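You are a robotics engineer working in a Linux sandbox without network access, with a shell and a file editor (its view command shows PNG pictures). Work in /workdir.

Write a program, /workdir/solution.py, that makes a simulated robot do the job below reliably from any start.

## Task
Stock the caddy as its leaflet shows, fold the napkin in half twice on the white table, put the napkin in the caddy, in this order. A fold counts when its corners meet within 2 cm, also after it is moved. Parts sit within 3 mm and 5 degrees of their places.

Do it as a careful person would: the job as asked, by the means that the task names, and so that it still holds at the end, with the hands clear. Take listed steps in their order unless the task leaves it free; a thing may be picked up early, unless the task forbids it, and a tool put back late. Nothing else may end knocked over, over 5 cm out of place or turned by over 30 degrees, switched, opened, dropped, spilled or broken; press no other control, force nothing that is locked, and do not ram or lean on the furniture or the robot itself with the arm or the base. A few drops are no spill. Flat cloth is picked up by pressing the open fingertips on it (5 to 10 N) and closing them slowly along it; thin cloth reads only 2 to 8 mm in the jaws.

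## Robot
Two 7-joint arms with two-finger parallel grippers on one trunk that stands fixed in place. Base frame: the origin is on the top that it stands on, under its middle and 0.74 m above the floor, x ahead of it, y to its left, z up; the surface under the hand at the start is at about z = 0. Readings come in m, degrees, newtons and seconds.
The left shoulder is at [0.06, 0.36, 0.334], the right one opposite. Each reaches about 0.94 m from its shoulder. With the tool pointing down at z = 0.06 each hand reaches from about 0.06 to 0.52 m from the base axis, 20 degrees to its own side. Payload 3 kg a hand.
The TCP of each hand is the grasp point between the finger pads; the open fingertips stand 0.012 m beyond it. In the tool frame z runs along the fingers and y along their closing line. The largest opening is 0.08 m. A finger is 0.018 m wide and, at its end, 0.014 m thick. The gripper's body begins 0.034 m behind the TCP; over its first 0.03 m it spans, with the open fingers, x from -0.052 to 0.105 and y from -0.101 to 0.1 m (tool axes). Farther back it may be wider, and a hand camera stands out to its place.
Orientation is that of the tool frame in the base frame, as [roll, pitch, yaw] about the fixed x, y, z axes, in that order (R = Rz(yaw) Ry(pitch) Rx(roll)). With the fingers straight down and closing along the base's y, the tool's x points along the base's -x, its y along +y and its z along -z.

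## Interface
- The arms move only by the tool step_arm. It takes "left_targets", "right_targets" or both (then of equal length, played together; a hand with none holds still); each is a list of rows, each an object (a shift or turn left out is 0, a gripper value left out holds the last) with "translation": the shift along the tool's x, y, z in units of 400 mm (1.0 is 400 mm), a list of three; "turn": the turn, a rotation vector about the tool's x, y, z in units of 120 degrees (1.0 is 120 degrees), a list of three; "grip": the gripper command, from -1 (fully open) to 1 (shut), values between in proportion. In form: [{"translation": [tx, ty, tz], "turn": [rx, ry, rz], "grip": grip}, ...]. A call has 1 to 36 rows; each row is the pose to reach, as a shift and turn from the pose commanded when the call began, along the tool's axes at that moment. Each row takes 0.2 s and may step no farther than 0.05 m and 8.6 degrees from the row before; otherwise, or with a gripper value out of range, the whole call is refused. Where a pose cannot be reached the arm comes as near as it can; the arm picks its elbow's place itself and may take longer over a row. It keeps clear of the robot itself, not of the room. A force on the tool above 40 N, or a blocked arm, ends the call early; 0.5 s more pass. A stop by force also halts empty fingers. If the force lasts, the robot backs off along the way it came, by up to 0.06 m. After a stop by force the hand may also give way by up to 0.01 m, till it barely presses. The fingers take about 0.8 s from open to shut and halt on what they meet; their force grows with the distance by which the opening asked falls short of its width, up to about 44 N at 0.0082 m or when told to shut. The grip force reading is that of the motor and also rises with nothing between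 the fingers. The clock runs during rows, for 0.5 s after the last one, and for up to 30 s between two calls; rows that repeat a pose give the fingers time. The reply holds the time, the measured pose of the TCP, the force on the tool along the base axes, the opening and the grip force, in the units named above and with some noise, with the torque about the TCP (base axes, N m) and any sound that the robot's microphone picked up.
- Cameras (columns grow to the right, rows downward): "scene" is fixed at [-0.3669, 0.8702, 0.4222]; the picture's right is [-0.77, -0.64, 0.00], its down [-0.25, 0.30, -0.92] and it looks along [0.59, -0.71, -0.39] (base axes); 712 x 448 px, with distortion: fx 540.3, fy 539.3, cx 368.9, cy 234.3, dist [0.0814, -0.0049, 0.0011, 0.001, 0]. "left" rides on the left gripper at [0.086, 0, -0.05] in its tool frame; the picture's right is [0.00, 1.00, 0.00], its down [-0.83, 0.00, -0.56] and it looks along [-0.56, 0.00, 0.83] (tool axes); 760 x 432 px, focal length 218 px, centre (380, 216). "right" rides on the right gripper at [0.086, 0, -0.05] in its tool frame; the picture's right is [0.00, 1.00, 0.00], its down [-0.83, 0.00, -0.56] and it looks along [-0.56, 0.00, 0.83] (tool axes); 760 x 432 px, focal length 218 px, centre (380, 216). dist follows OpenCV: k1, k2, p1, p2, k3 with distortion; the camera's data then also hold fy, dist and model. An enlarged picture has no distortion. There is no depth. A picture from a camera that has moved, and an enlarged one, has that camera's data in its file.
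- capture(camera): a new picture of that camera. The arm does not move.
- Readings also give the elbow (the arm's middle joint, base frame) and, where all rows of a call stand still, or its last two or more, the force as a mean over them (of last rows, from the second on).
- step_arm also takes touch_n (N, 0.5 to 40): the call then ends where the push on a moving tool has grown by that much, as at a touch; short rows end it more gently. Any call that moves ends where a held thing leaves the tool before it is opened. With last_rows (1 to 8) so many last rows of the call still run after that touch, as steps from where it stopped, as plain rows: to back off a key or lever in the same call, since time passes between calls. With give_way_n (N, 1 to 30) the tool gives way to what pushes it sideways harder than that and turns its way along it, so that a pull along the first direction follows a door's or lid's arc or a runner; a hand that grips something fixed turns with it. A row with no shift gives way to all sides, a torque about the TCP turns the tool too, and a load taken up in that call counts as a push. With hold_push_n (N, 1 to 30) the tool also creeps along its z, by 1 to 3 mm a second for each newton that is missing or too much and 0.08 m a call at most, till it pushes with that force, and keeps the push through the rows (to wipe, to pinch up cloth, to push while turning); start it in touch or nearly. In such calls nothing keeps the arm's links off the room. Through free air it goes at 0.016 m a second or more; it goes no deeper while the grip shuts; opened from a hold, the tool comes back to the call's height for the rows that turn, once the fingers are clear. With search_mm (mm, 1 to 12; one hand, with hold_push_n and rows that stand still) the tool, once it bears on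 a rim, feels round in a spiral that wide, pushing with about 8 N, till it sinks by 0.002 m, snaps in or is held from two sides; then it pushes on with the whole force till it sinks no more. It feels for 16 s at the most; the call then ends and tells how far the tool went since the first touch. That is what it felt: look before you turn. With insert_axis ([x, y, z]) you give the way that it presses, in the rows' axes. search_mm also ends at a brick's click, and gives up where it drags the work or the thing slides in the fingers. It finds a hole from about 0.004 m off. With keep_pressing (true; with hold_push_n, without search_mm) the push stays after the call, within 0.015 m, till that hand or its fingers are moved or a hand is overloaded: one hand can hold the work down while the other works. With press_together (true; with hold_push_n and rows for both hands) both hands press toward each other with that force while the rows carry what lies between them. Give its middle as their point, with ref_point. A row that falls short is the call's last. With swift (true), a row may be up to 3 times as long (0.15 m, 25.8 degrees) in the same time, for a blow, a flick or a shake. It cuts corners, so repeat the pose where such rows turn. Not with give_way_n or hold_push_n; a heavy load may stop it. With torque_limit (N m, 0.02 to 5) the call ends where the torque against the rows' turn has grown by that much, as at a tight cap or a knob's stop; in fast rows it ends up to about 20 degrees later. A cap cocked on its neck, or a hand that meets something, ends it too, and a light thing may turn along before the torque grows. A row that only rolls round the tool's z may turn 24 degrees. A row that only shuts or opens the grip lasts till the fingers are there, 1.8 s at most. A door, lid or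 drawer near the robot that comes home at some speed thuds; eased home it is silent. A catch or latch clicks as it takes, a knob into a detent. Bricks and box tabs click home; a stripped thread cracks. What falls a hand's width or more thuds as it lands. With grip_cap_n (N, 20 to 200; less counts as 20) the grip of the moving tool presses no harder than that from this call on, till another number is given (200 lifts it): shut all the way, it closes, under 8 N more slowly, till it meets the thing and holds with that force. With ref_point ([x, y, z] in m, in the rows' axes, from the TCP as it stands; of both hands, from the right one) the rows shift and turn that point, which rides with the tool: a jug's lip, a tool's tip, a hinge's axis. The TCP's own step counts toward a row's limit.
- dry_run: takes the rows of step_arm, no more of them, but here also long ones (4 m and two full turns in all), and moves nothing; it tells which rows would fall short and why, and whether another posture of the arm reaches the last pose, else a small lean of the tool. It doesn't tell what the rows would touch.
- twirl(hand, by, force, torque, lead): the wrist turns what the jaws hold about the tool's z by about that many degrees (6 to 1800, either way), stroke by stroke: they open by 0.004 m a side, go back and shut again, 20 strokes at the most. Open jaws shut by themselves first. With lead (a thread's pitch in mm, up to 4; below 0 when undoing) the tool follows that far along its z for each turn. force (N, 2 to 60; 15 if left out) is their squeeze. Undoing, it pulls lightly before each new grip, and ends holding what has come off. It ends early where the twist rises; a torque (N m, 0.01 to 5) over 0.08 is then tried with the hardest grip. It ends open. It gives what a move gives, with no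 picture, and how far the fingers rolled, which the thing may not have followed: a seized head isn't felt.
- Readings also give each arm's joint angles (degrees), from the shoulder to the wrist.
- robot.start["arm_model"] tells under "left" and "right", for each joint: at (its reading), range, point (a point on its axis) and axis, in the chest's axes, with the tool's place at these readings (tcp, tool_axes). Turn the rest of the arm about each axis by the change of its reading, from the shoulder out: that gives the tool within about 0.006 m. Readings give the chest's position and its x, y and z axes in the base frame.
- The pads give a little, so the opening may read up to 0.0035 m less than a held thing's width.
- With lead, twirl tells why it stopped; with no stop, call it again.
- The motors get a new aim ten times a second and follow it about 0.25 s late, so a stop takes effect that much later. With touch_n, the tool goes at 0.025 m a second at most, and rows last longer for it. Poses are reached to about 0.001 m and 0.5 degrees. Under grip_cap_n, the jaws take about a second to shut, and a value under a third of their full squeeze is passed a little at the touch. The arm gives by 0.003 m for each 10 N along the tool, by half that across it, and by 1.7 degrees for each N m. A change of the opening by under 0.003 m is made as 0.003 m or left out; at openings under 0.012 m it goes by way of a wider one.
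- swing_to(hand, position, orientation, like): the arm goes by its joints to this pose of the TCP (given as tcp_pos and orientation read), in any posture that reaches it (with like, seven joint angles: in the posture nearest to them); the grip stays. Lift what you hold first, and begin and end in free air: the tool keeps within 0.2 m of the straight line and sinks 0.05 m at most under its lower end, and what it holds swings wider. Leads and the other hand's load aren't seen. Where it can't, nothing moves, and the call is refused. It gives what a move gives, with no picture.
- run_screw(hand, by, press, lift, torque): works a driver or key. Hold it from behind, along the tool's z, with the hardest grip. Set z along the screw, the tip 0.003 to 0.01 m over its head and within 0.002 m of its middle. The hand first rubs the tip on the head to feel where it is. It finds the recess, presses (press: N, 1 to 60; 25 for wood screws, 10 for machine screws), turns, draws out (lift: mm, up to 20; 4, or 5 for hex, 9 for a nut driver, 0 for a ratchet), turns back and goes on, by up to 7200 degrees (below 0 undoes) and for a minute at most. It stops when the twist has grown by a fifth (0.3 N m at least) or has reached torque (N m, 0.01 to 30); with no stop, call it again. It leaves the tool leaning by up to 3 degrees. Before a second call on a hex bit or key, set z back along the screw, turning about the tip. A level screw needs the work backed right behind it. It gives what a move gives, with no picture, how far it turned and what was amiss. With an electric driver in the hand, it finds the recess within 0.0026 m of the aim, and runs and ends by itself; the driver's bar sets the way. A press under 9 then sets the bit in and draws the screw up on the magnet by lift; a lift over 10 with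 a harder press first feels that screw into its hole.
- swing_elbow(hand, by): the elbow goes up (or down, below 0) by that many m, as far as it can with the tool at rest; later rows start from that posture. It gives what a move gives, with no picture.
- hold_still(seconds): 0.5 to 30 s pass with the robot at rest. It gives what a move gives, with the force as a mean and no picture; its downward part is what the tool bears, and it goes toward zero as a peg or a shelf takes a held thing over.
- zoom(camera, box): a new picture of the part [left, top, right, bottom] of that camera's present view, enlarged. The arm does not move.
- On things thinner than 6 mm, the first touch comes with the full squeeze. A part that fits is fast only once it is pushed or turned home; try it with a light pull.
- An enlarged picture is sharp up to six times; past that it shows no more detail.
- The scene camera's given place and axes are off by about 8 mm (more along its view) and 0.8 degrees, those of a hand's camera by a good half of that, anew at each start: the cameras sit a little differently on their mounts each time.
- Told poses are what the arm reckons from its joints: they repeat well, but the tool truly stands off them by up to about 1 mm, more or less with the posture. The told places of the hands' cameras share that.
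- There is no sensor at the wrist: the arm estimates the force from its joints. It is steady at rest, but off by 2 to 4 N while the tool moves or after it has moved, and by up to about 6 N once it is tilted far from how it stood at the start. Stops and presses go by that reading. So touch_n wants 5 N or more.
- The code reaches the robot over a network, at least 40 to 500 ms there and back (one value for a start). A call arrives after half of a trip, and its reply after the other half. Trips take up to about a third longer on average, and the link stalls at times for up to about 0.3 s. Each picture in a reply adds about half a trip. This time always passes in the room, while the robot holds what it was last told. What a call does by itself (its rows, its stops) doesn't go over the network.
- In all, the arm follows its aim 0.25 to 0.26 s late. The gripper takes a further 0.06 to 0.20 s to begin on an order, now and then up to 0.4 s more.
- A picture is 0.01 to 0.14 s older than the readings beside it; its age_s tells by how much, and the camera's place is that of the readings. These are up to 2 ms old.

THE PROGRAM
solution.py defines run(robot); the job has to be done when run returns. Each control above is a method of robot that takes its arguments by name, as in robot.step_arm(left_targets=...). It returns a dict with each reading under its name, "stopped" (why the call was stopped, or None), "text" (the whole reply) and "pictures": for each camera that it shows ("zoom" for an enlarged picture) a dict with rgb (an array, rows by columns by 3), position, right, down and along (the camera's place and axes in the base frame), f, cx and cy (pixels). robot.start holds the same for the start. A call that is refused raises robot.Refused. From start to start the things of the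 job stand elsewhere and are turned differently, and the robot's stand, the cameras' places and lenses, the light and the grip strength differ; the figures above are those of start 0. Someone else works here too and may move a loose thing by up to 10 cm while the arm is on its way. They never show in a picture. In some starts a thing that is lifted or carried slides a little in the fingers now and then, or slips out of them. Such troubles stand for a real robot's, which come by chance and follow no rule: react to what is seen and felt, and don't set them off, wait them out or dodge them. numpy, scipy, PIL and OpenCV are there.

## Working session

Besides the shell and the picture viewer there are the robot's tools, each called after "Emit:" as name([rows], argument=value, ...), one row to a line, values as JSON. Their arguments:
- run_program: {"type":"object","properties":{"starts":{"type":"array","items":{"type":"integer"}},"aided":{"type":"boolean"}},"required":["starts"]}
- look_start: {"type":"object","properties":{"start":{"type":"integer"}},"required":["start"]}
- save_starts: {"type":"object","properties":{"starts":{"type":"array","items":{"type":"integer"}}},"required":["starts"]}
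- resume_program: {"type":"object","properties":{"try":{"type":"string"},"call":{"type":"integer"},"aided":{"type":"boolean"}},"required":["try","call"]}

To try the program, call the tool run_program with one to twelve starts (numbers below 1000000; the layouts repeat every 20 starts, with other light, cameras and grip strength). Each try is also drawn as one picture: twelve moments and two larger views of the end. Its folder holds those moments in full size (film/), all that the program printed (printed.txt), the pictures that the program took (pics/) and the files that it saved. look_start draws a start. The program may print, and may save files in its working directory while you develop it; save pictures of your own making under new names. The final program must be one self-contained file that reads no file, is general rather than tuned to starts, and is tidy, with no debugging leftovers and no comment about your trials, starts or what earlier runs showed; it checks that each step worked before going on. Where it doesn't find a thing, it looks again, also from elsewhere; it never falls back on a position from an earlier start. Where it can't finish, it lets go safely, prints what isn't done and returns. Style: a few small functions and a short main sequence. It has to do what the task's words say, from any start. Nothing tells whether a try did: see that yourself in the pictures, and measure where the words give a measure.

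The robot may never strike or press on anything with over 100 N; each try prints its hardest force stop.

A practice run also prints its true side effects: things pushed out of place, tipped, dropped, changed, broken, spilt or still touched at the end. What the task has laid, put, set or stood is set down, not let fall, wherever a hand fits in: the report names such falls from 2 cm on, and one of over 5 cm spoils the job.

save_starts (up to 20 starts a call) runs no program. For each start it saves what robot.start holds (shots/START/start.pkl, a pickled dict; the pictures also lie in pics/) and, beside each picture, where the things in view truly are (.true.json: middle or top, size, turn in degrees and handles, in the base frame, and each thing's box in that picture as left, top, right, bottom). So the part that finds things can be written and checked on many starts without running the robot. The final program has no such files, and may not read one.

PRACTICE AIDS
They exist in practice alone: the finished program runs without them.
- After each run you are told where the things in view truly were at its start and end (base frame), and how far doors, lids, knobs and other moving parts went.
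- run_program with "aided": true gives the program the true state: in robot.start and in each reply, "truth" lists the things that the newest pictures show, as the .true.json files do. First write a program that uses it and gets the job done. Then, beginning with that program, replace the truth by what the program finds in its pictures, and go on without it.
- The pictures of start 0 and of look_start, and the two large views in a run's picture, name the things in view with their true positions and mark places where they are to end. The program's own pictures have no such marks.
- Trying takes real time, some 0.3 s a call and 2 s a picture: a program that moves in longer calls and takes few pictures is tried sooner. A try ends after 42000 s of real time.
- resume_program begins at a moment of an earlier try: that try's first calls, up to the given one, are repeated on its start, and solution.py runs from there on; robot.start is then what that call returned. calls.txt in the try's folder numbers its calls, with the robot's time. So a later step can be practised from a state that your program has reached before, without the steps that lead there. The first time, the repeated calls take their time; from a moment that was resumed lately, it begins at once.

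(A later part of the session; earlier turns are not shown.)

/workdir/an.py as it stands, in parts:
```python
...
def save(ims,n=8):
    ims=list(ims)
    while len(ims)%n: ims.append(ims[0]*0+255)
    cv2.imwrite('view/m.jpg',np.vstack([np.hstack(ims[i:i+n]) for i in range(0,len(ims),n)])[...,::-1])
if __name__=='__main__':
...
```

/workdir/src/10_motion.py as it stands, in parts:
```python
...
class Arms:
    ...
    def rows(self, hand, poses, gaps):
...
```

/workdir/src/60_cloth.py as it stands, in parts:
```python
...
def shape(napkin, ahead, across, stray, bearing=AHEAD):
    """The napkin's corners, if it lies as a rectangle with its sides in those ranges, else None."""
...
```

```bash
cd /workdir && cat src/60_cloth.py
```

```text
# ---------------------------------------------------------------- handling the napkin

# The part of the table that both hands reach, the heading along which they draw the cloth side by side,
# and the bounds that they keep to while they work on it.
BENCH, AHEAD = np.array([0.38, -0.135]), 40
BOUNDS = np.float32([(0.12, -0.2), (0.3, -0.4), (0.78, -0.4), (0.78, -0.06), (0.54, -0.045), (0.54, 0.165),
                     (0.12, 0.165)])
BENCH_AXES = towards(np.array([AHEAD, AHEAD + 90]))
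ASIDE = {"left": Pose(0.33, 0.14, 0.25, -45), "right": Pose(0.5, -0.5, 0.24, 0)}
OVERVIEW = Pose(0.51, -0.21, 0.29, 0, 30)
ALOFT = BENCH + (0.085, -0.01) @ BENCH_AXES, 0.35, AHEAD
TURNTABLE, STRIP_MIDDLE, STRIP_BEARING = np.array([0.36, -0.175]), np.array([0.42, -0.165]), 135
ANCHOR, LAUNCH, LAUNCH_BEARING = np.array([0.18, -0.04]), np.array([0.385, -0.01]), 80
# The right hand's way over the rim and into the tray's far corner, from the tray's middle and in the caddy's axes.
TOW = [Pose(0.03, 0.24, 0.03, 82, 10, 8), Pose(0.024, 0.17, 0.05, 82, 10), Pose(0.014, 0.04, 0.05, 76, 15),
       Pose(-0.004, -0.062, 0.04, 60, 20), Pose(-0.054, -0.076, 0.028, 50, 20, 5)]
SKIM, PLEAT, HANG, TAB = 0.019, 0.049, 0.145, 0.043
# The ranges of the sides, and how far the outline may stray from them, after each fold and in the tray.
STRIP, SQUARE = ((0.155, 0.176), (0.31, 0.35), 0.016), ((0.152, 0.18), (0.152, 0.18), 0.018)
STOWED = (0.135, 0.19), (0.135, 0.19), 0.04
PATIENCE = 3000
OPEN_HAND = hand_points(WIDEST)


def bench(ahead, left):
    return BENCH + (ahead, left) @ BENCH_AXES


def see_napkin(arms):
    arms.swing("right", OVERVIEW)
    return Napkin(Chart(look(arms, BENCH, 0.28, 0), BENCH, 0.3, 0.002))


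def see_tray(arms, caddy):
    """The napkin in or near the tray. The row of holes is left out of the picture, since the sauce is red too."""
    arms.move("right", Pose(*caddy.spot((0.06, 0.02)), 0.25, 0, 30))
    middle = caddy.spot(TRAY_MIDDLE)
    chart = Chart(look(arms, middle, 0.2, TRAY_FLOOR), middle, 0.2, TRAY_FLOOR + 0.004, 0.002)
    return Napkin(chart, caddy.beyond(chart.grid, np.array([0.16, 0.34]), (0.172, 0)) > 0, 0.18)


def eased(arms, hand, grasp):
    """Near its own shoulder an arm cannot press lightly, so the wrist is tipped away from it as far as needed."""
    outward = grasp.spot - arms.links[hand].shoulder
    tilt = 280 * max(0.445 - length(outward), 0) / np.cos(np.radians(grasp.yaw - heading(outward)))
    return grasp._replace(tilt=tilt)


def clear_of_left(arms, grasp):
    """Whether the right hand and forearm would keep off the left hand."""
    left, forearm = arms.pose("left"), np.linspace(arms.links["right"].shoulder, grasp.spot)
    hands = [pose.place + pose.turn.apply(OPEN_HAND) for pose in (left, grasp)]
    return (cdist(*hands).min() > 0.06 and length(forearm - left.spot).min() > 0.115
            and length(grasp.spot - left.spot) > 0.205)


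def workable(arms, hand, grasp):
    """Whether the hand has room for a pinch."""
    links, alone = arms.links[hand], arms.gap("left") > 0.03
    spots = (grasp.place + grasp.turn.apply(OPEN_HAND))[:, :2]
    return (-14 < grasp.tilt < 37 and length(grasp.spot - links.shoulder) < 0.76
            and abs(wrapped(grasp.yaw - links.middle_yaw(grasp.spot))) < (155 if alone else 120)
            and all(cv2.pointPolygonTest(BOUNDS, spot, False) > 0 for spot in spots)
            and (alone or clear_of_left(arms, grasp)))


def first_workable(arms, hand, napkin, grasps, berth=0.05):
    """The first of these pinches that can be made away from where one has just failed, or None."""
    grasps = (eased(arms, hand, grasp) for grasp in grasps
              if napkin.bears(grasp) and all(length(grasp.spot - spot) > berth for spot in arms.failed_spots[-4:]))
    return next((grasp for grasp in grasps if workable(arms, hand, grasp)), None)


def check_hold(arms, hands):
    if not all(0.0011 < arms.gap(hand) < 0.02 for hand in hands):
        raise Trouble("the napkin is not between the fingers")


def shut(arms, hands, rise, thickest):
    """Eases off the table and shuts the jaws. Where the cloth halts them early, they bite again."""
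    gap = max(map(arms.gap, hands))
    arms.grip(hands, [gap, gap, gap / 2, 0], rises=rise)
    for wider in (0.004, 0.004, 0.008):
        loose = [hand for hand in hands if arms.now[hand + "_grasp_force"] < 13 or arms.gap(hand) > thickest]
        if loose:
            print('   reshut',[(h,arms.gap(h),arms.now[h+'_grasp_force']) for h in loose]) #DEBUG
            arms.grip(loose, [max(map(arms.gap, loose)) + wider])
            arms.grip(loose, [0])
    print('   pinch',*[(h,vu(arms.pose(h).spot),round(arms.pose(h).yaw),round(arms.pose(h).tilt),arms.gap(h),round(arms.now[h+'_grasp_force'])) for h in hands],round(arms.now['time_s'])) #DEBUG
    check_hold(arms, hands)


def straddle(step, gap):
    """The lean that puts the right fingertip so much lower than the left one."""
    return np.degrees(step / (gap + 0.014))


def stroke(arms, hands, widths, pinning=(0.0, 0.0), step=0.0):
    """Works the jaws through the widths with the fingertips pressed on the cloth. The pinning finger stays put."""
    gaps = np.r_[[widths[0]] * 4, np.linspace(*widths, int(np.ptp(widths) / 0.0036) + 2)]
    shifts, leans = np.outer(gaps[0] - gaps, pinning) / 2, straddle(step, gaps) - straddle(step, gaps[0])
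    down = arms.pose([*hands][-1]).turn.inv().apply(-UP).tolist()
    stopped = arms.grip(hands, gaps, shifts, 0.0, leans, hold_push_n=8, insert_axis=down)["stopped"]
    if stopped and "left the tool" not in stopped:
        raise Trouble(f"a pinch ended early: {stopped}")
    return stopped


def skimming(grasp):
    """The pose in which the fingertips pass just over cloth that lies at the grasp's height."""
    return grasp.shifted(up=SKIM + abs(grasp.tilt) / 10000)


def gather(arms, grasps, wide, thickest=0.006, **options):
    """Pushes up a pleat and takes hold of it."""
    arms.travel({hand: [skimming(grasp)] for hand, grasp in grasps.items()})
    for _ in range(3):
        stopped = stroke(arms, grasps, (wide, 0.013), **options)
        wide = max(map(arms.gap, grasps))
        if wide < 0.022:
            break
    shut(arms, grasps, 0.0015 if stopped else 0.004, thickest)


def hover(arms, grasps, gap):
    if None in grasps.values():
        raise Trouble("the napkin cannot be handled where it lies")
    for hand, grasp in grasps.items():
        arms.swing(hand, grasp.height(0.13))
    arms.travel({hand: [grasp.height(0.045)] for hand, grasp in grasps.items()}, gap=gap)


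def pinch(arms, grasps, one_ply=False):
    arms.failed_spots += [grasp.spot for grasp in grasps.values() if grasp]
    hover(arms, grasps, PLEAT)
    gather(arms, grasps, PLEAT)
    if one_ply and max(map(arms.gap, grasps)) > 0.00245:
        raise Trouble("the fingers have caught more than one ply")
    arms.failed_spots.clear()


def trail(arms, ends, bearing, steps, **options):
    """Moves the cloth along the bearing by steps that are given as distances behind and above the ends."""
    arms.travel({hand: [end.shifted(-back * towards(bearing), up) for back, up in steps]
                 for hand, end in ends.items()}, **options)
    check_hold(arms, ends)


def lay_halves(arms, ends, bearing, hang=HANG):
    """Lays down cloth that hangs in two halves. A calm, shallow landing keeps their hems from tucking under."""
    trail(arms, ends, bearing, [(hang + 0.09, hang + 0.03)], speed=0.14, ease=3)
    landing = [(hang + 0.08, hang + 0.01), (hang - 0.03, hang - 0.03), (0.02, 0.012), (0, 0)]
    trail(arms, ends, bearing, landing, speed=0.11, ease=3)
    cz(arms,'landed') #DEBUG
    lay_over(arms, SIDE, bearing, 0.05)


def span(arms):
    return length(arms.pose("left").place - arms.pose("right").place)


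def abreast(arms, middle, z, bearing, apart):
    """Where both hands get when they move as one, to face the bearing on either side of a spot."""
    turn = wrapped(bearing + 90 - heading(arms.pose("left").spot - arms.pose("right").spot))
    return {hand: Pose(*(middle + side * apart / 2 * towards(bearing + 90)), z, arms.pose(hand).yaw + turn)
            for hand, side in SIDE.items()}


def lift(arms, middle, z, bearing, apart):
    """Raises both hands. They keep their distance while they turn to face the bearing."""
    left, right = map(arms.pose, SIDE)
    facing = wrapped(heading(left.spot - right.spot) - 90, bearing)
    halfway = abreast(arms, (left.spot + right.spot) / 4 + middle / 2, z / 2 + 0.04, (facing + bearing) / 2, apart)
    arms.travel({hand: [arms.pose(hand).shifted(up=0.06), halfway[hand], pose]
                 for hand, pose in abreast(arms, middle, z, bearing, apart).items()}, speed=0.16, ease=3)
    check_hold(arms, SIDE)


def hold_apart(arms, apart, **options):
    arms.travel({hand: [pose] for hand, pose in abreast(arms, *ALOFT, apart).items()}, **options)


def pull_taut(arms):
    """Lifts the cloth and parts the hands till they feel it, then slackens a little."""
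    lift(arms, *ALOFT, np.clip(0.225, span(arms) - 0.015, span(arms)))
    hold_apart(arms, 0.44, speed=0.02, touch_n=7)
    print('   taut %.3f'%span(arms),[round(float(arms.now[h+'_ft_force'][:2]@BENCH_AXES[1])) for h in SIDE]) #DEBUG
    hold_apart(arms, span(arms) - 0.007)


def shake(arms):
    arms.travel({hand: [pose] + [pose.shifted(up=0.06), pose.shifted(up=-0.06)] * 4 + [pose] * 5
                 for hand, pose in abreast(arms, *ALOFT, span(arms) - 0.008).items()}, speed=0.7, swift=True)
    hold_apart(arms, span(arms) + 0.008)


def lay_out(arms, z, releasing):
    """Swings the cloth's lower edge out and draws it towards the robot. A wide hold lands high and aslant."""
    apart = span(arms)
    slant = np.interp(apart, (0.305, 0.335), (0, 1))
    bearing, hang = AHEAD + 18 * slant, 0.265 - 0.05 * slant
    end = bench(0.11 * slant - 0.115, -0.167 - 0.075 * slant) + apart / 2 * towards(bearing + 90)
    landing = [(hang, hang + 0.04), (hang - 0.04, hang - 0.025), (0.02, 0.012), (0, 0)]
    trail(arms, abreast(arms, end, 0.052 if slant else z, bearing, apart), bearing + 180, landing, speed=0.18)
    lay_over(arms, releasing, bearing + 180, 0.035)
    let_go(arms, releasing)


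def lay_over(arms, hands, bearing, sweep):
    """The jaws open, and the rear finger tips the standing pleat over ahead."""
    shifts = np.outer([0.005, 0.015, 0.025, (0.015 + sweep) / 2, sweep], towards(bearing))
    arms.grip(hands, [0.02, 0.04, 0.04, 0.04, 0.04], shifts, [0, 0, 0.002, 0.008, 0.02])


def let_go(arms, hands):
    """Sets down what the hands hold and raises them."""
    holding = [hand for hand in hands if arms.gap(hand) < 0.03]
    astray = {hand: arms.pose(hand) for hand in holding if max(arms.pose(hand)[1:3]) > 0.08}
    with suppress(Trouble):
        arms.travel({hand: [pose._replace(y=min(pose.y, 0.05), z=0.06)] for hand, pose in astray.items()}, speed=0.12)
    if holding:
        arms.grip(holding, [0.04], rises=0.004)
    low = {hand: arms.pose(hand) for hand in hands if arms.pose(hand).z < 0.12}
    outward = np.clip(max([0, *((BENCH - pose.spot) @ BENCH_AXES[0] - 0.05 for pose in low.values())]), 0, 0.08)
    arms.travel({hand: [pose.height(0.05)] for hand, pose in low.items() if pose.z < 0.04})
    with suppress(Trouble):
        arms.travel({hand: [pose.shifted(up=0.04), pose.shifted(outward * BENCH_AXES[0]).height(0.15)]
                     for hand, pose in low.items()}, gap=WIDEST)


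def stand_back(arms):
    """Frees both hands and takes the left one out of the picture."""
    let_go(arms, SIDE)
    way = ASIDE["left"].spot - arms.pose("left").spot
    with suppress(Trouble):
        if span(arms) < 0.2:
            arms.move("left", arms.pose("left").shifted(0.45 * way, 0.03))
    if length(arms.pose("left").place - ASIDE["left"].place) > 0.01:
        arms.swing("left", ASIDE["left"])


def edge_grasps(hand, edges, score, turns=(0, 180)):
    """Pinches that close along the outline, the best first."""
    return [Pose(*(edge.spot + 0.015 * towards(edge.inward)), 0,
                 (edge.inward if hand == "left" else wrapped(edge.inward, 60, 180)) + turn)
            for edge in sorted(edges, key=score, reverse=True) for turn in turns]


def draw_out(arms, napkin):
    """The left hand trails the cloth over the table. Unless it lies open behind the hand, it is first let hang."""
    yaw, held = AHEAD - 90, arms.pose("left")
    route = [held.height(0.07)]
    if napkin.heaped or (held.spot - napkin.middle) @ BENCH_AXES[1] < 0:
        far = Pose(*bench(0.01, -0.165), 0.475, yaw).leaning(AHEAD + 90, 25)
        arms.move("left", route.pop().height(0.13), far.shifted(0.015 * BENCH_AXES[1]))
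        arms.move("left", far, speed=0.01)
    route += [Pose(*bench(0.115, 0.22), 0.09, yaw), Pose(*bench(0.135, 0.27), 0.08, yaw - 20)]
    arms.move("left", *route, speed=0.14)
    check_hold(arms, ["left"])


def corner_grasps(hand, napkin, tip):
    """Pinches along the hems next to a corner. They keep off a curled one, which a finger would crease for good."""
    least = 0.028 if tip.merit > FLAT_CORNER else 0.065
    return edge_grasps(hand, [edge for edge in napkin.edges if 0 < length(edge.spot - tip.spot) - least < 0.037],
                       lambda edge: edge.merit - 4 * length(edge.spot - tip.spot))


def hem_grasps(hand, napkin, end, bearing):
    """Pinches across a hem near one end, and likewise farther off a curled corner."""
    insets = np.arange(0.016 if napkin.flat_corner(end) else 0.046, 0.066, 0.004)
    spots = napkin.nearest(end - SIDE[hand] * np.outer(insets, towards(bearing)))
    return [Pose(*(spot + depth * towards(bearing + 90)), 0, bearing - 180)
            for depth, spot in product((0.034, 0.05, 0.065), spots)]


def first_hold(arms, napkin):
    """A corner for the left hand, the leftmost one if the cloth lies open, or else an outlying piece of hem."""
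    pull = BENCH_AXES[1] * (0 if napkin.heaped else 3)
    tips = sorted((tip for tip in napkin.tips if tip.merit > 0.2), key=lambda tip: -tip.merit - tip.spot @ pull)
    depths = (0.04, 0.044, 0.048, 0.052) if napkin.area < 0.3 * CLOTH ** 2 else ()
    across = [Pose(*(tip.spot + depth * towards(tip.inward)), 0, tip.inward + turn)
              for tip, depth, turn in product(tips, depths, (0, 180))]
    beside = [grasp for tip in tips for grasp in corner_grasps("left", napkin, tip)]
    hems = edge_grasps("left", napkin.edges, lambda edge: edge.merit + 2 * length(edge.spot - napkin.middle))
    return first_workable(arms, "left", napkin, across + beside + hems)


def second_hold(arms, napkin):
    """A piece of hem by a corner next to the held one. Near the opposite corner, the halves would hang together."""
    held = arms.pose("left").spot
    farthest = min(length(napkin.outline - held).max() - 0.07, CLOTH)
    corners = [tip.spot for tip in napkin.tips if tip.merit > 0.3 and 0.22 < length(tip.spot - held) < farthest]

    def score(edge):
        away = length(edge.spot - held)
        by_corner = any(length(edge.spot - corner) < 0.06 for corner in corners)
        return edge.merit + 0.3 * by_corner - 5 * max(away - farthest, 0.24 - away, 0)

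    edges = [edge for edge in napkin.edges if length(edge.spot - held) > 0.215]
    return first_workable(arms, "right", napkin, edge_grasps("right", edges, score, [0]))


def take_second_hold(arms):
    """The right hand tries another hem if it gets nothing or more than one ply."""
    with suppress(Trouble):
        return pinch(arms, {"right": second_hold(arms, see_napkin(arms))}, one_ply=True)
    let_go(arms, ["right"])
    pinch(arms, {"right": second_hold(arms, see_napkin(arms))})


def next_corner(arms, napkin):
    """A pinch at the corner where the hem from the left hand's corner ends, if that lies bare."""
    held, grasps = arms.pose("left").spot, []
    for tip in sorted(napkin.tips, key=lambda tip: -heading(tip.spot - held)):
        if tip.merit > 0.05 and 0.2 < length(tip.spot - held) < 0.325 and heading(tip.spot - held) > -35:
            if tip.merit < FLAT_CORNER:
                grasps += hem_grasps("right", napkin, tip.spot, heading(held - tip.spot))
            grasps += corner_grasps("right", napkin, tip)
    return first_workable(arms, "right", napkin, grasps)


def shake_out(arms, napkin):
    """The left hand keeps a corner. Laid out with any piece of hem, the cloth bares the next corner for the right.
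    Raising that corner turns the cloth over, and the left hand turns after it so as not to wring it."""
    arms.swing("right", ASIDE["right"])
    pinch(arms, {"left": first_hold(arms, napkin)}, one_ply=len(arms.failed_spots) < 3)
    draw_out(arms, napkin)
    arms.failed_spots.append(arms.pose("left").spot)
    take_second_hold(arms)
    pull_taut(arms)
    shake(arms)
    lay_out(arms, 0.05, ["right"])
    arms.move("left", Pose(*ANCHOR, 0.05, -10).leaning(90, 10), speed=0.1)
    pinch(arms, {"right": next_corner(arms, see_napkin(arms))})
    pull_taut(arms)
    if span(arms) > 0.23:
        arms.move("left", arms.pose("left")._replace(yaw=AHEAD - 255))
    shake(arms)
    lay_out(arms, 0.022, SIDE)


def slide(arms, start, end, turn):
    """The left hand presses on the napkin at one spot and slides it to another, turning it on the way."""
    grasp = Pose(*start, 0, -60 - turn / 2)
    arms.swing("right", ASIDE["right"])
    hover(arms, {"left": grasp}, 0.07)
    arms.move("left", skimming(grasp))
    arms.grip(["left"], [0.07] * 5, hold_push_n=8)
    pivot = Pose(*TURNTABLE, arms.pose("left").z, grasp.yaw)
    turned = pivot._replace(yaw=grasp.yaw + turn)
    arms.move("left", pivot, turned, turned.shifted(end - TURNTABLE), speed=0.05, hold_push_n=8)
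    print('   slid',vu(start),vu(end),round(turn)) #DEBUG


def far_hems(napkin):
    """The ends of each stretch of hem that faces away from the robot. A short one goes on past its tucked corner."""
    for right, left in napkin.sides():
        bearing, long = heading(left - right), length(left - right)
        merit = np.mean([napkin.weave(spot, bearing) for spot in napkin.nearest(np.linspace(right, left, 7)[1:-1])])
        if merit > 0.25 and 0.16 < long < 0.36 and abs(wrapped(bearing - AHEAD - 80)) < 40:
            for extra in np.outer(np.arange(5 if long < 0.26 else 1), 0.02 * towards(bearing)):
                yield (right, left + extra) if napkin.flat_corner(right) else (right - extra, left)


def hem_holds(arms, napkin):
    """A pinch for each hand near the ends of the far hem, or None."""
    for right, left in [] if napkin.heaped else far_hems(napkin):
        grasps = {hand: first_workable(arms, hand, napkin, hem_grasps(hand, napkin, end, heading(left - right)), 0.01)
                  for hand, end in (("right", right), ("left", left))}
        if all(grasps.values()) and length(grasps["left"].spot - grasps["right"].spot) > 0.205:
            print('   hem',vu(right),vu(left),int(1000*length(left-right))) #DEBUG
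            return grasps
    return None


def shape(napkin, ahead, across, stray, bearing=AHEAD):
    """The napkin's corners, if it lies as a rectangle with its sides in those ranges, else None."""
    corners = napkin.frame(bearing)
    sides, (least, most) = length(np.roll(corners, -1, 0) - corners), np.transpose([ahead, across] * 2)
    strays = [*length(napkin.nearest(corners) - corners),
              *(abs(cv2.pointPolygonTest(np.float32(corners), spot, True)) for spot in napkin.outline)]
    if (sides>least-0.05).all(): print('   shape',np.round(1000*sides).astype(int).tolist(),np.round(1000*np.array(strays[:4])).astype(int).tolist(),round(1000*max(strays[4:])),'dg',round(1000*float(np.diff(length(corners[:2]-corners[2:]))[0]))) #DEBUG
    return corners if np.all((least < sides) & (sides < most)) and max(strays) < stray else None


def lying(arms, *shaped):
    """Stands back and gives the napkin's corners, provided that it lies smooth and has that shape."""
    stand_back(arms)
    napkin = see_napkin(arms)
    corners = shape(napkin, *shaped)
    if corners is None or not napkin.smooth(corners):
        raise Trouble("the napkin does not lie straight")
    return corners


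def right_way_round(napkin, corners):
    """Two opposite corners of the cloth curl easily. They end between and under the plies if these hems end alike."""
    return napkin.red_edged(*corners[1:3]) == napkin.red_edged(*corners[2:])


def spread(arms):
    """Shakes the napkin out, then smooths it by its far hem till it lies square. Gives its corners."""
    smoothed = 0
    for _ in range(20):
        stand_back(arms)
        napkin = see_napkin(arms)
        corners = shape(napkin, (0.278, 0.335), (0.316, 0.342), 0.008 + 0.002 * smoothed)
        if smoothed >= 2 and corners is not None and right_way_round(napkin, corners):
            return corners
        grasps = hem_holds(arms, napkin) if smoothed < 6 and len(arms.failed_spots) < 4 else None
        if not grasps and (arms.now["time_s"] > PATIENCE or not first_hold(arms, napkin)):
            break
        with suppress(Trouble):
            if grasps:
                pinch(arms, grasps)
                pull_taut(arms)
                lay_out(arms, 0.022, SIDE)
            else:
                smoothed = 0
                shake_out(arms, napkin)
            smoothed += 1
    raise Trouble("the napkin would not lie open")


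def crosswise(corners):
    return heading(corners[2:].sum(0) - corners[:2].sum(0))


def fold_first(arms, corners):
    """Lifted by the middles of two opposite hems, the napkin hangs in halves and is laid down so."""
    grasps = {}
    for hand, near, far in (("right", *corners[:2]), ("left", *corners[:1:-1])):
        along, left = towards(heading(far - near) + np.array([0, 90]))
        grasp = Pose(*(far - CLOTH / 2 * along - SIDE[hand] * 0.014 * left), 0, heading(-left))
        grasps[hand] = eased(arms, hand, grasp)
    pinch(arms, grasps)
    apart = span(arms) + 0.003
    lift(arms, bench(0.03, -0.025), HANG + 0.05, AHEAD, apart)
    shot(arms,'hang1') #DEBUG
    lay_halves(arms, abreast(arms, bench(-0.072, -0.022), 0.022, AHEAD, apart), AHEAD + 180)


def brush(arms, starts, way):
    """The fingertips pass close over the cloth, which pushes curls and rucks out over its edge."""
    arms.travel({hand: [arms.pose(hand).shifted(up=0.03), skimming(start).shifted(up=0.04), skimming(start)]
                 for hand, start in starts.items()}, gap=0.014)
    arms.travel({hand: [skimming(start).shifted(way)] for hand, start in starts.items()}, speed=0.08)
    cz(arms,'brushed') #DEBUG


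def turn_end_over(arms, runs, bearing):
    """Takes the held end through an arc, each hand by its run, and leans the hands so that the hem falls ahead."""
    arc = towards(np.arange(30, 181, 25)) * (-0.5, 1) + (0.5, 0)
    arms.travel({hand: [arms.pose(hand)._replace(z=0.025 + 0.005 * share + 0.1 * rise, lean=0).shifted(share * run)
                        .leaning(bearing, 16 * min(1, 1.2 * share)) for share, rise in arc]
                 for hand, run in runs.items()}, speed=0.12)
    check_hold(arms, SIDE)
    cz(arms,'down') #DEBUG
    arms.grip(SIDE, [0.04])
    arms.travel({hand: [arms.pose(hand).shifted(0.06 * towards(bearing), 0.006)] for hand in SIDE}, speed=0.1)
    cz(arms,'swept') #DEBUG


def fold_second(arms, corners):
    """Both hands take the right end by its corners, turn it over, set it down low and brush it flat."""
    bearing = crosswise(corners)
    left, along = towards(bearing), towards(heading(corners[1] - corners[0]))
    near = Pose(*(corners[0] + 0.022 * along + (TAB - 0.0285) * left), 0, bearing - 90, 0, 2)
    grasps = {"right": near, "left": near.shifted(0.125 * along)._replace(tilt=33)}
    runs = {"right": corners[3] - corners[0], "left": corners[2] - corners[1]}
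    for hand in grasps:
        arms.swing(hand, grasps[hand].shifted(0.035 * SIDE[hand] * along, 0.115))
    arms.travel({hand: [grasp.height(0.045)] for hand, grasp in grasps.items()}, gap=0.057)
    gather(arms, grasps, 0.057, pinning=left)
    cz(arms,'pinched') #DEBUG
    turn_end_over(arms, {hand: run + (0.006 - 2 * TAB) * left + 0.005 * along for hand, run in runs.items()}, bearing)
    ends = {hand: grasps[hand].shifted(run) for hand, run in runs.items()}
    for _ in range(2):
        brush(arms, {hand: end.shifted(-0.115 * left, -0.0005) for hand, end in ends.items()}, 0.135 * left)
    arms.travel({hand: [end.height(0.06), end.shifted(-0.1 * left).height(0.15)] for hand, end in ends.items()},
                gap=WIDEST)


def take_closed_corner(arms):
    """All plies are joined where the creases meet, so they follow a pull there without shifting on each other."""
    for depth in (0.031, 0.038, 0.034, 0.042):
        corners = lying(arms, *SQUARE)
        tip = corners[corners[:, 1].argmin()]
        inward = heading(corners.mean(0) - tip)
        grasps = {"right": eased(arms, "right", Pose(*(tip + depth * towards(inward)), 0, inward))}
        hover(arms, grasps, 0.052)
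        with suppress(Trouble):
            return gather(arms, grasps, 0.052, 0.014)
    raise Trouble("the folded napkin could not be picked up")


def stow(arms, caddy):
    """Draws the folded napkin low over the caddy's rim into the tray."""
    take_closed_corner(arms)
    shot(arms,'pinch3'); report(arms,'pinch') #DEBUG
    route = [Pose(*caddy.spot(TRAY_MIDDLE + pose.spot), pose.z, caddy.angle + pose.yaw, *pose[4:]) for pose in TOW]
    arms.move("right", arms.pose("right").height(0.025), *route[:2], speed=0.07)
    check_hold(arms, ["right"])
    report(arms,'gate') #DEBUG
    arms.move("right", *route[2:], speed=0.07)
    report(arms,'in') #DEBUG
    arms.grip(["right"], [0.02, 0.04], rises=[0.001, 0.003])
    arms.move("right", arms.pose("right").shifted(up=0.05), Pose(*caddy.spot(), 0.2, 30, 20, 5))


def fetch(arms, caddy):
    """The right hand brings the napkin to the bench from in or near the caddy."""
    napkin, standing = see_tray(arms, caddy), {part: caddy.seat(part) for part in PARTS}
    depths = ndimage.distance_transform_edt(napkin.mask)[napkin.mask]
    for spot, yaw in product(napkin.spots[np.argsort(-depths)[::25]], (0, -25)):
        grasp = eased(arms, "right", Pose(*spot, TRAY_FLOOR * (caddy.beyond(spot) < 0), yaw))
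        if grasp.tilt < 36 and clearance(grasp.shifted(up=0.014), OPEN_HAND, caddy, standing) > 0.003:
            break
    else:
        raise Trouble("the napkin cannot be handled where it lies")
    arms.move("right", grasp.height(0.25), grasp.height(0.05), gap=PLEAT)
    gather(arms, {"right": grasp}, PLEAT)
    arms.move("right", grasp.height(0.33), Pose(*BENCH, 0.3, 0), Pose(*bench(0, 0.03), 0.05, 0), speed=0.14)
```

```bash
cd /workdir && cat src/90_main.py src/50_clothsight.py; ls runs/118_start115/pics | tail -24; tail -32 runs/118_start115/calls.txt | cut -c1-170
```

```text
# ---------------------------------------------------------------- the job

def fold_napkin(arms):
    """Leaves the napkin folded twice, with the corner where its creases meet turned towards the caddy."""
    fold_first(arms, spread(arms))
    corners = lying(arms, *STRIP)
    slide(arms, corners.mean(0), STRIP_MIDDLE, wrapped(STRIP_BEARING - crosswise(corners)))
    fold_second(arms, lying(arms, *STRIP))
    corners = lying(arms, *SQUARE)
    if length(corners[2:].mean(0) - corners[:2].mean(0)) > CLOTH / 2 + 0.009:
        raise Trouble("the halves of the second fold are unequal")
    slide(arms, corners.mean(0), LAUNCH, wrapped(LAUNCH_BEARING - heading(corners.mean(0) - corners[0])))
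    stand_back(arms)


def check_tray(arms, caddy):
    corners = shape(see_tray(arms, caddy), *STOWED, caddy.angle)
    if corners is None or caddy.beyond(corners, TRAY_SIZE, TRAY_MIDDLE).max() > 0.015:
        raise Trouble("the napkin does not lie neatly in the tray")


def check_stock(arms, caddy):
    views = look_round(arms, caddy)
    for part in PARTS[4:]:
        if max(pinpoint(view, part.mark, caddy.seat(part), 0.005)[1] for view in views) < 0.28:
            raise Trouble(f"the {part.name} is no longer in its place")


def withdraw(arms):
    """Frees the hands. By the caddy, the right one rises straight and clear of the bottles before it opens wide."""
    right = arms.pose("right")
    if right.y < -0.3 and arms.gap("left") > 0.03:
        arms.grip(["right"], [max(arms.gap("right"), 0.04)])
        arms.move("right", right.height(max(right.z, 0.22)))
    stand_back(arms)


def bring_back(arms, caddy):
    """Gets the napkin onto the bench again. If it does not show there, it is looked for by the caddy."""
    arms.failed_spots.clear()
    withdraw(arms)
    with suppress(Trouble):
        if see_napkin(arms).outline[:, 1].min() > -0.38:
            return
    fetch(arms, caddy)


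def serve_napkin(arms, caddy):
    for tries_left in range(9, -1, -1):
        try:
            fold_napkin(arms)
            caddy = survey(arms, [], caddy)[0]
            stow(arms, caddy)
            check_tray(arms, caddy)
            return caddy
        except Trouble:
            if not tries_left or arms.now["time_s"] > PATIENCE:
                raise
        with suppress(Trouble):
            bring_back(arms, caddy)


def run(robot):
    arms, undone = Arms(robot), "the caddy is not fully stocked, and the napkin is neither folded nor put in"
    try:
        arms.swing("left", ASIDE["left"])
        caddy = stock_caddy(arms)
        undone = "the napkin does not lie folded twice in the caddy"
        arms.move("right", arms.pose("right").height(0.22), gap=WIDEST)
        caddy = serve_napkin(arms, caddy)
        undone = "the caddy is not fully stocked"
        check_stock(arms, caddy)
        print("Done: the caddy is stocked and the folded napkin lies in it.")
    except Trouble as trouble:
        with suppress(Trouble):
            withdraw(arms)
        print(f"Not done: {undone}, because {trouble}.")


# ---------------------------------------------------------------- seeing the napkin

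CLOTH, CHECKS, FLAT_CORNER = 0.33, 0.029, 0.25
Edge = namedtuple("Edge", "spot inward merit")


class Napkin:
    """The checked cloth as it lies in a chart. Its outline runs anticlockwise."""

    def __init__(self, chart, within=True, faintest=0.09):
        red, yellow, brightness = np.moveaxis(chart.shades, 2, 0)
        dye = red - 0.6 * np.maximum(yellow, 0)
        table = (dye < 0.15) & (yellow < 0.3) & (brightness > -0.9) & (chart.rgb.max(-1) < 250)
        self.chart, dye = chart, within * (dye - (np.median(dye[table]) if table.any() else 0))
        patches, count = ndimage.label(closed(opened(dye > faintest, 1), 10))
        checks = ndimage.sum_labels(dye > 0.5, patches, np.arange(count + 1))
        if checks[1:].max(initial=0) < 1000:
            raise Trouble("the napkin is not in sight")
        self.mask = ndimage.binary_fill_holes(patches == 1 + checks[1:].argmax())
        self.outline = chart.outline(self.mask)
        self.spots, self.shade = chart.grid[self.mask], chart.logs[self.mask][:, 1]
        self.area, self.middle = len(self.spots) * chart.step ** 2, self.spots.mean(0)
        self.heaped = self.area < 0.53 * CLOTH ** 2

    def nearest(self, spots):
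        return self.outline[length(self.outline - spots[..., None, :]).argmin(-1)]

    def weave(self, spot, bearing):
        """How clearly the checks near a spot run along and across the bearing, as they do along a hem."""
        near = length(self.spots - spot) < 0.045
        spots, shade = self.spots[near][::3], self.shade[near][::3]
        bearings = bearing + np.arange(-9, 10, 3)
        waves = [np.exp(2j * np.pi / CHECKS * spots @ towards(bearings + side).T) for side in (0, 90)]
        return np.abs((shade - shade.mean()) @ waves).min(0).max() / (len(shade) * shade.std())

    @cached_property
    def tips(self):
        """The outline's sharp points. The merit is high at the cloth's own corners, where they lie flat."""
        around = towards(np.arange(0, 360, 5)) * np.array([0.02, 0.028, 0.036])[:, None, None]
        covered = self.chart.read(self.mask, self.outline[:, None, None] + around)
        angles = 360 * covered.mean((1, 2))
        tips = []
        for index in np.argsort(angles)[:np.sum(angles < 150)]:
            spot, inward = self.outline[index], heading(around[covered[index]].sum(0))
            if all(length(spot - tip.spot) > 0.03 for tip in tips):
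                tips.append(Edge(spot, inward, self.weave(spot, inward + 45) - abs(angles[index] - 88) / 150))
        return tips

    @cached_property
    def edges(self):
        """Spots all along the outline. The merit is high at hems and low at folds."""
        chords = np.roll(self.outline, -30, 0) - np.roll(self.outline, 30, 0)
        return [Edge(spot, heading(chord) + 90, self.weave(spot, heading(chord)))
                for spot, chord in zip(self.outline[::8], chords[::8])]

    def flat_corner(self, spot):
        return any(tip.merit > FLAT_CORNER and length(tip.spot - spot) < 0.02 for tip in self.tips)

    def sides(self):
        """Both ends of each straight stretch of the outline, the longest first."""
        ends = cv2.approxPolyDP(np.float32(self.outline), 0.025, True)[:, 0].astype(float)
        return sorted(zip(ends, np.roll(ends, -1, 0)), key=lambda side: -length(side[1] - side[0]))

    def bears(self, grasp):
        """Whether both fingertips would stand on cloth."""
        pads = np.array(list(product((-0.007, 0.007), (-0.029, -0.02, 0.02, 0.029))))
        return self.chart.read(self.mask, grasp.spot + pads @ towards(grasp.yaw + np.array([0, 90]))).all()

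    def red_edged(self, first, last):
        """Whether the print runs out in a narrow red strip along this hem. At the opposite hem it does not."""
        spots, inward = self.nearest(np.linspace(first, last)[5:-5]), towards(heading(last - first) + 90)
        outer, inner = (self.chart.read(self.chart.logs[..., 1], spots + depth * inward) for depth in (0.009, 0.024))
        return outer.mean() > inner.mean()

    def smooth(self, corners):
        """Whether the checks run undisturbed near all of these corners."""
        return all(self.weave(corner + 0.05 * towards(heading(corners.mean(0) - corner)),
                              heading(corners[1] - corners[0])) > 0.26 for corner in corners)

    def frame(self, bearing):
        """The corners where four lines along its edges meet, anticlockwise from the near right one."""
        middle, size, angle = cv2.minAreaRect(np.float32(self.outline))
        shares = (self.outline - middle) @ towards(np.array([angle, angle + 90])).T / size
        sectors = angle + heading(shares.T)
        lines = []
        for outward in wrapped(angle, bearing, 90) + np.array([180, 270, 0, 90]):
            aside = np.abs(wrapped(sectors - outward))
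            edge = np.float32(1000 * self.outline[aside < max(40, np.sort(aside)[10])])
            way, through = cv2.fitLine(edge, cv2.DIST_HUBER, 0, 0, 0).reshape(2, 2) / 1000
            lines.append(np.cross(at(through, 1), at(way, 0)))
        corners = np.cross(lines, np.roll(lines, -1, 0))
        return corners[:, :2] / corners[:, 2:]
331_zoom.json
331_zoom.png
343_right.json
343_right.png
345_zoom.json
345_zoom.png
347_zoom.json
347_zoom.png
349_zoom.json
349_zoom.png
352_zoom.json
352_zoom.png
354_zoom.json
354_zoom.png
366_zoom.json
366_zoom.png
368_zoom.json
368_zoom.png
370_zoom.json
370_zoom.png
372_zoom.json
372_zoom.png
374_zoom.json
374_zoom.png
295 568.9 s swing_to
296 570.7 s step_arm
297 570.9 s capture
298 576.0 s step_arm
299 576.2 s zoom
300 579.5 s step_arm
301 579.8 s zoom
302 583.1 s step_arm
303 583.4 s zoom
304 586.7 s step_arm
305 586.9 s zoom
306 590.3 s swing_to
307 590.7 s zoom
308 593.0 s swing_to
309 594.4 s step_arm
310 595.3 s step_arm
311 599.5 s step_arm
312 601.5 s step_arm
313 606.4 s step_arm
314 611.6 s step_arm
315 617.6 s step_arm
316 619.9 s step_arm
317 621.7 s step_arm
318 621.9 s zoom
319 626.8 s step_arm
320 627.0 s zoom
321 630.5 s step_arm
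322 630.8 s zoom
323 634.1 s step_arm
324 634.4 s zoom
325 637.9 s step_arm
326 638.1 s zoom
```

```bash
cd /workdir && cat > v1.py <<'E'
"""v1.py run start... : sheet of the last napkin pictures of final-build runs"""
import sys,glob,json,cv2,numpy as np,os
run=sys.argv[1]; rows=[]
for s in sys.argv[2:]:
    fs=sorted(glob.glob(f'runs/{run}_start{s}/pics/*_zoom.png'),key=lambda f:int(os.path.basename(f).split('_')[0]))
    pick=[fs[i] for i in (-14,-13,-12,-11,-6,-5)]
    row=[]
    for f in pick:
        im=cv2.imread(f); im=cv2.resize(im,(330,int(330*im.shape[0]/im.shape[1])))
        c=np.zeros((300,330,3),np.uint8); c[:min(300,im.shape[0])]=im[:300]
        cv2.putText(c,s+' '+os.path.basename(f)[:3],(3,15),0,0.5,(0,255,0),2); row.append(c)
    rows.append(np.hstack(row))
cv2.imwrite('view/m.jpg',np.vstack(rows))
E
python3 v1.py 118 115 118 122 124; cat src/20_sight.py | head -120
```

```text
# ---------------------------------------------------------------- sight

EYE = np.array([0.086, 0.0, -0.05])
EYE_AXES = np.array([[0.0, 1.0, 0.0], [-0.827, 0.0, -0.562], [-0.562, 0.0, 0.827]])
FOCAL, FRAME = 218, np.array([760, 432])


class View:
    """A hand camera's picture. The mount is the camera's shift and turn from its told pose, in its own axes."""

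    def __init__(self, picture, mount):
        self.rgb = np.asarray(picture["rgb"], np.float32)
        self.white = np.median(self.rgb[self.rgb[..., 2] >= np.percentile(self.rgb[..., 2], 85)], 0)
        self.told = np.array(picture["position"]), np.array([picture[key] for key in ("right", "down", "along")])
        self.focal, self.centre = picture["f"], np.array([picture["cx"], picture["cy"]])
        self.remount(mount)

    def remount(self, mount):
        place, axes = self.told
        self.place = place + mount[:3] @ axes
        self.axes = Rotation.from_rotvec(mount[3:]).as_matrix() @ axes

    def pixels(self, points):
        seen = (points - self.place) @ self.axes.T
        return seen[..., :2] / np.maximum(seen[..., 2:], 1e-3) * self.focal + self.centre

    def spots(self, pixels, z):
        """Where the rays through these pixels meet a level plane."""
        rays = (pixels - self.centre) / self.focal @ self.axes[:2] + self.axes[2]
        return self.place[:2] + rays[..., :2] * ((z - self.place[2]) / rays[..., 2])[..., None]


class Chart:
    """A level plane of a view redrawn from straight above, rows along x and columns along y."""

    def __init__(self, view, middle, reach, z, step=0.001):
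        self.origin, self.step = np.asarray(middle) - reach, step
        count = int(2 * reach / step) + 1
        self.grid = self.origin + step * np.dstack(np.indices((count, count)))
        pixels = view.pixels(np.dstack([self.grid, np.full((count, count), z)]))
        self.rgb = cv2.remap(view.rgb, pixels.astype(np.float32), None, cv2.INTER_LINEAR)
        self.logs = np.log((cv2.GaussianBlur(self.rgb, (0, 0), 1) + 6) / (view.white + 6))

    @property
    def shades(self):
        """Red over green, green over blue and brightness, as logarithms that are zero for white."""
        return np.dstack([-np.diff(self.logs), self.logs[..., 1]])

    def outline(self, mask):
        contours, _ = cv2.findContours(mask.astype(np.uint8), cv2.RETR_EXTERNAL, cv2.CHAIN_APPROX_NONE)
        return self.origin + self.step * max(contours, key=cv2.contourArea)[:, 0, ::-1]

    def read(self, layer, spots):
        cells = np.clip(np.round((spots - self.origin) / self.step).astype(int), 0, len(layer) - 1)
        return layer[cells[..., 0], cells[..., 1]]


def disc(radius):
    return cv2.getStructuringElement(cv2.MORPH_ELLIPSE, (2 * radius + 1,) * 2)


def opened(mask, radius):
    return cv2.morphologyEx(mask.astype(np.uint8), cv2.MORPH_OPEN, disc(radius))


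def closed(mask, radius):
    return cv2.morphologyEx(mask.astype(np.uint8), cv2.MORPH_CLOSE, disc(radius))


def look(arms, middle, reach, z):
    """The right hand's picture of a level disc, enlarged as far as that allows."""
    pose = arms.pose("right")
    rim = np.array([at(middle + reach * way, z) for way in towards(np.arange(0, 360, 15))])
    seen = (pose.turn.inv().apply(rim - pose.place) - EYE) @ EYE_AXES.T
    pixels = np.clip(seen[:, :2] / np.maximum(seen[:, 2:], 0.01) * FOCAL + FRAME / 2, 0, FRAME).round()
    reply = arms.call("zoom", camera="right", box=[int(edge) for edge in (*pixels.min(0), *pixels.max(0))])
    return View(reply["pictures"]["zoom"], arms.mount)
```

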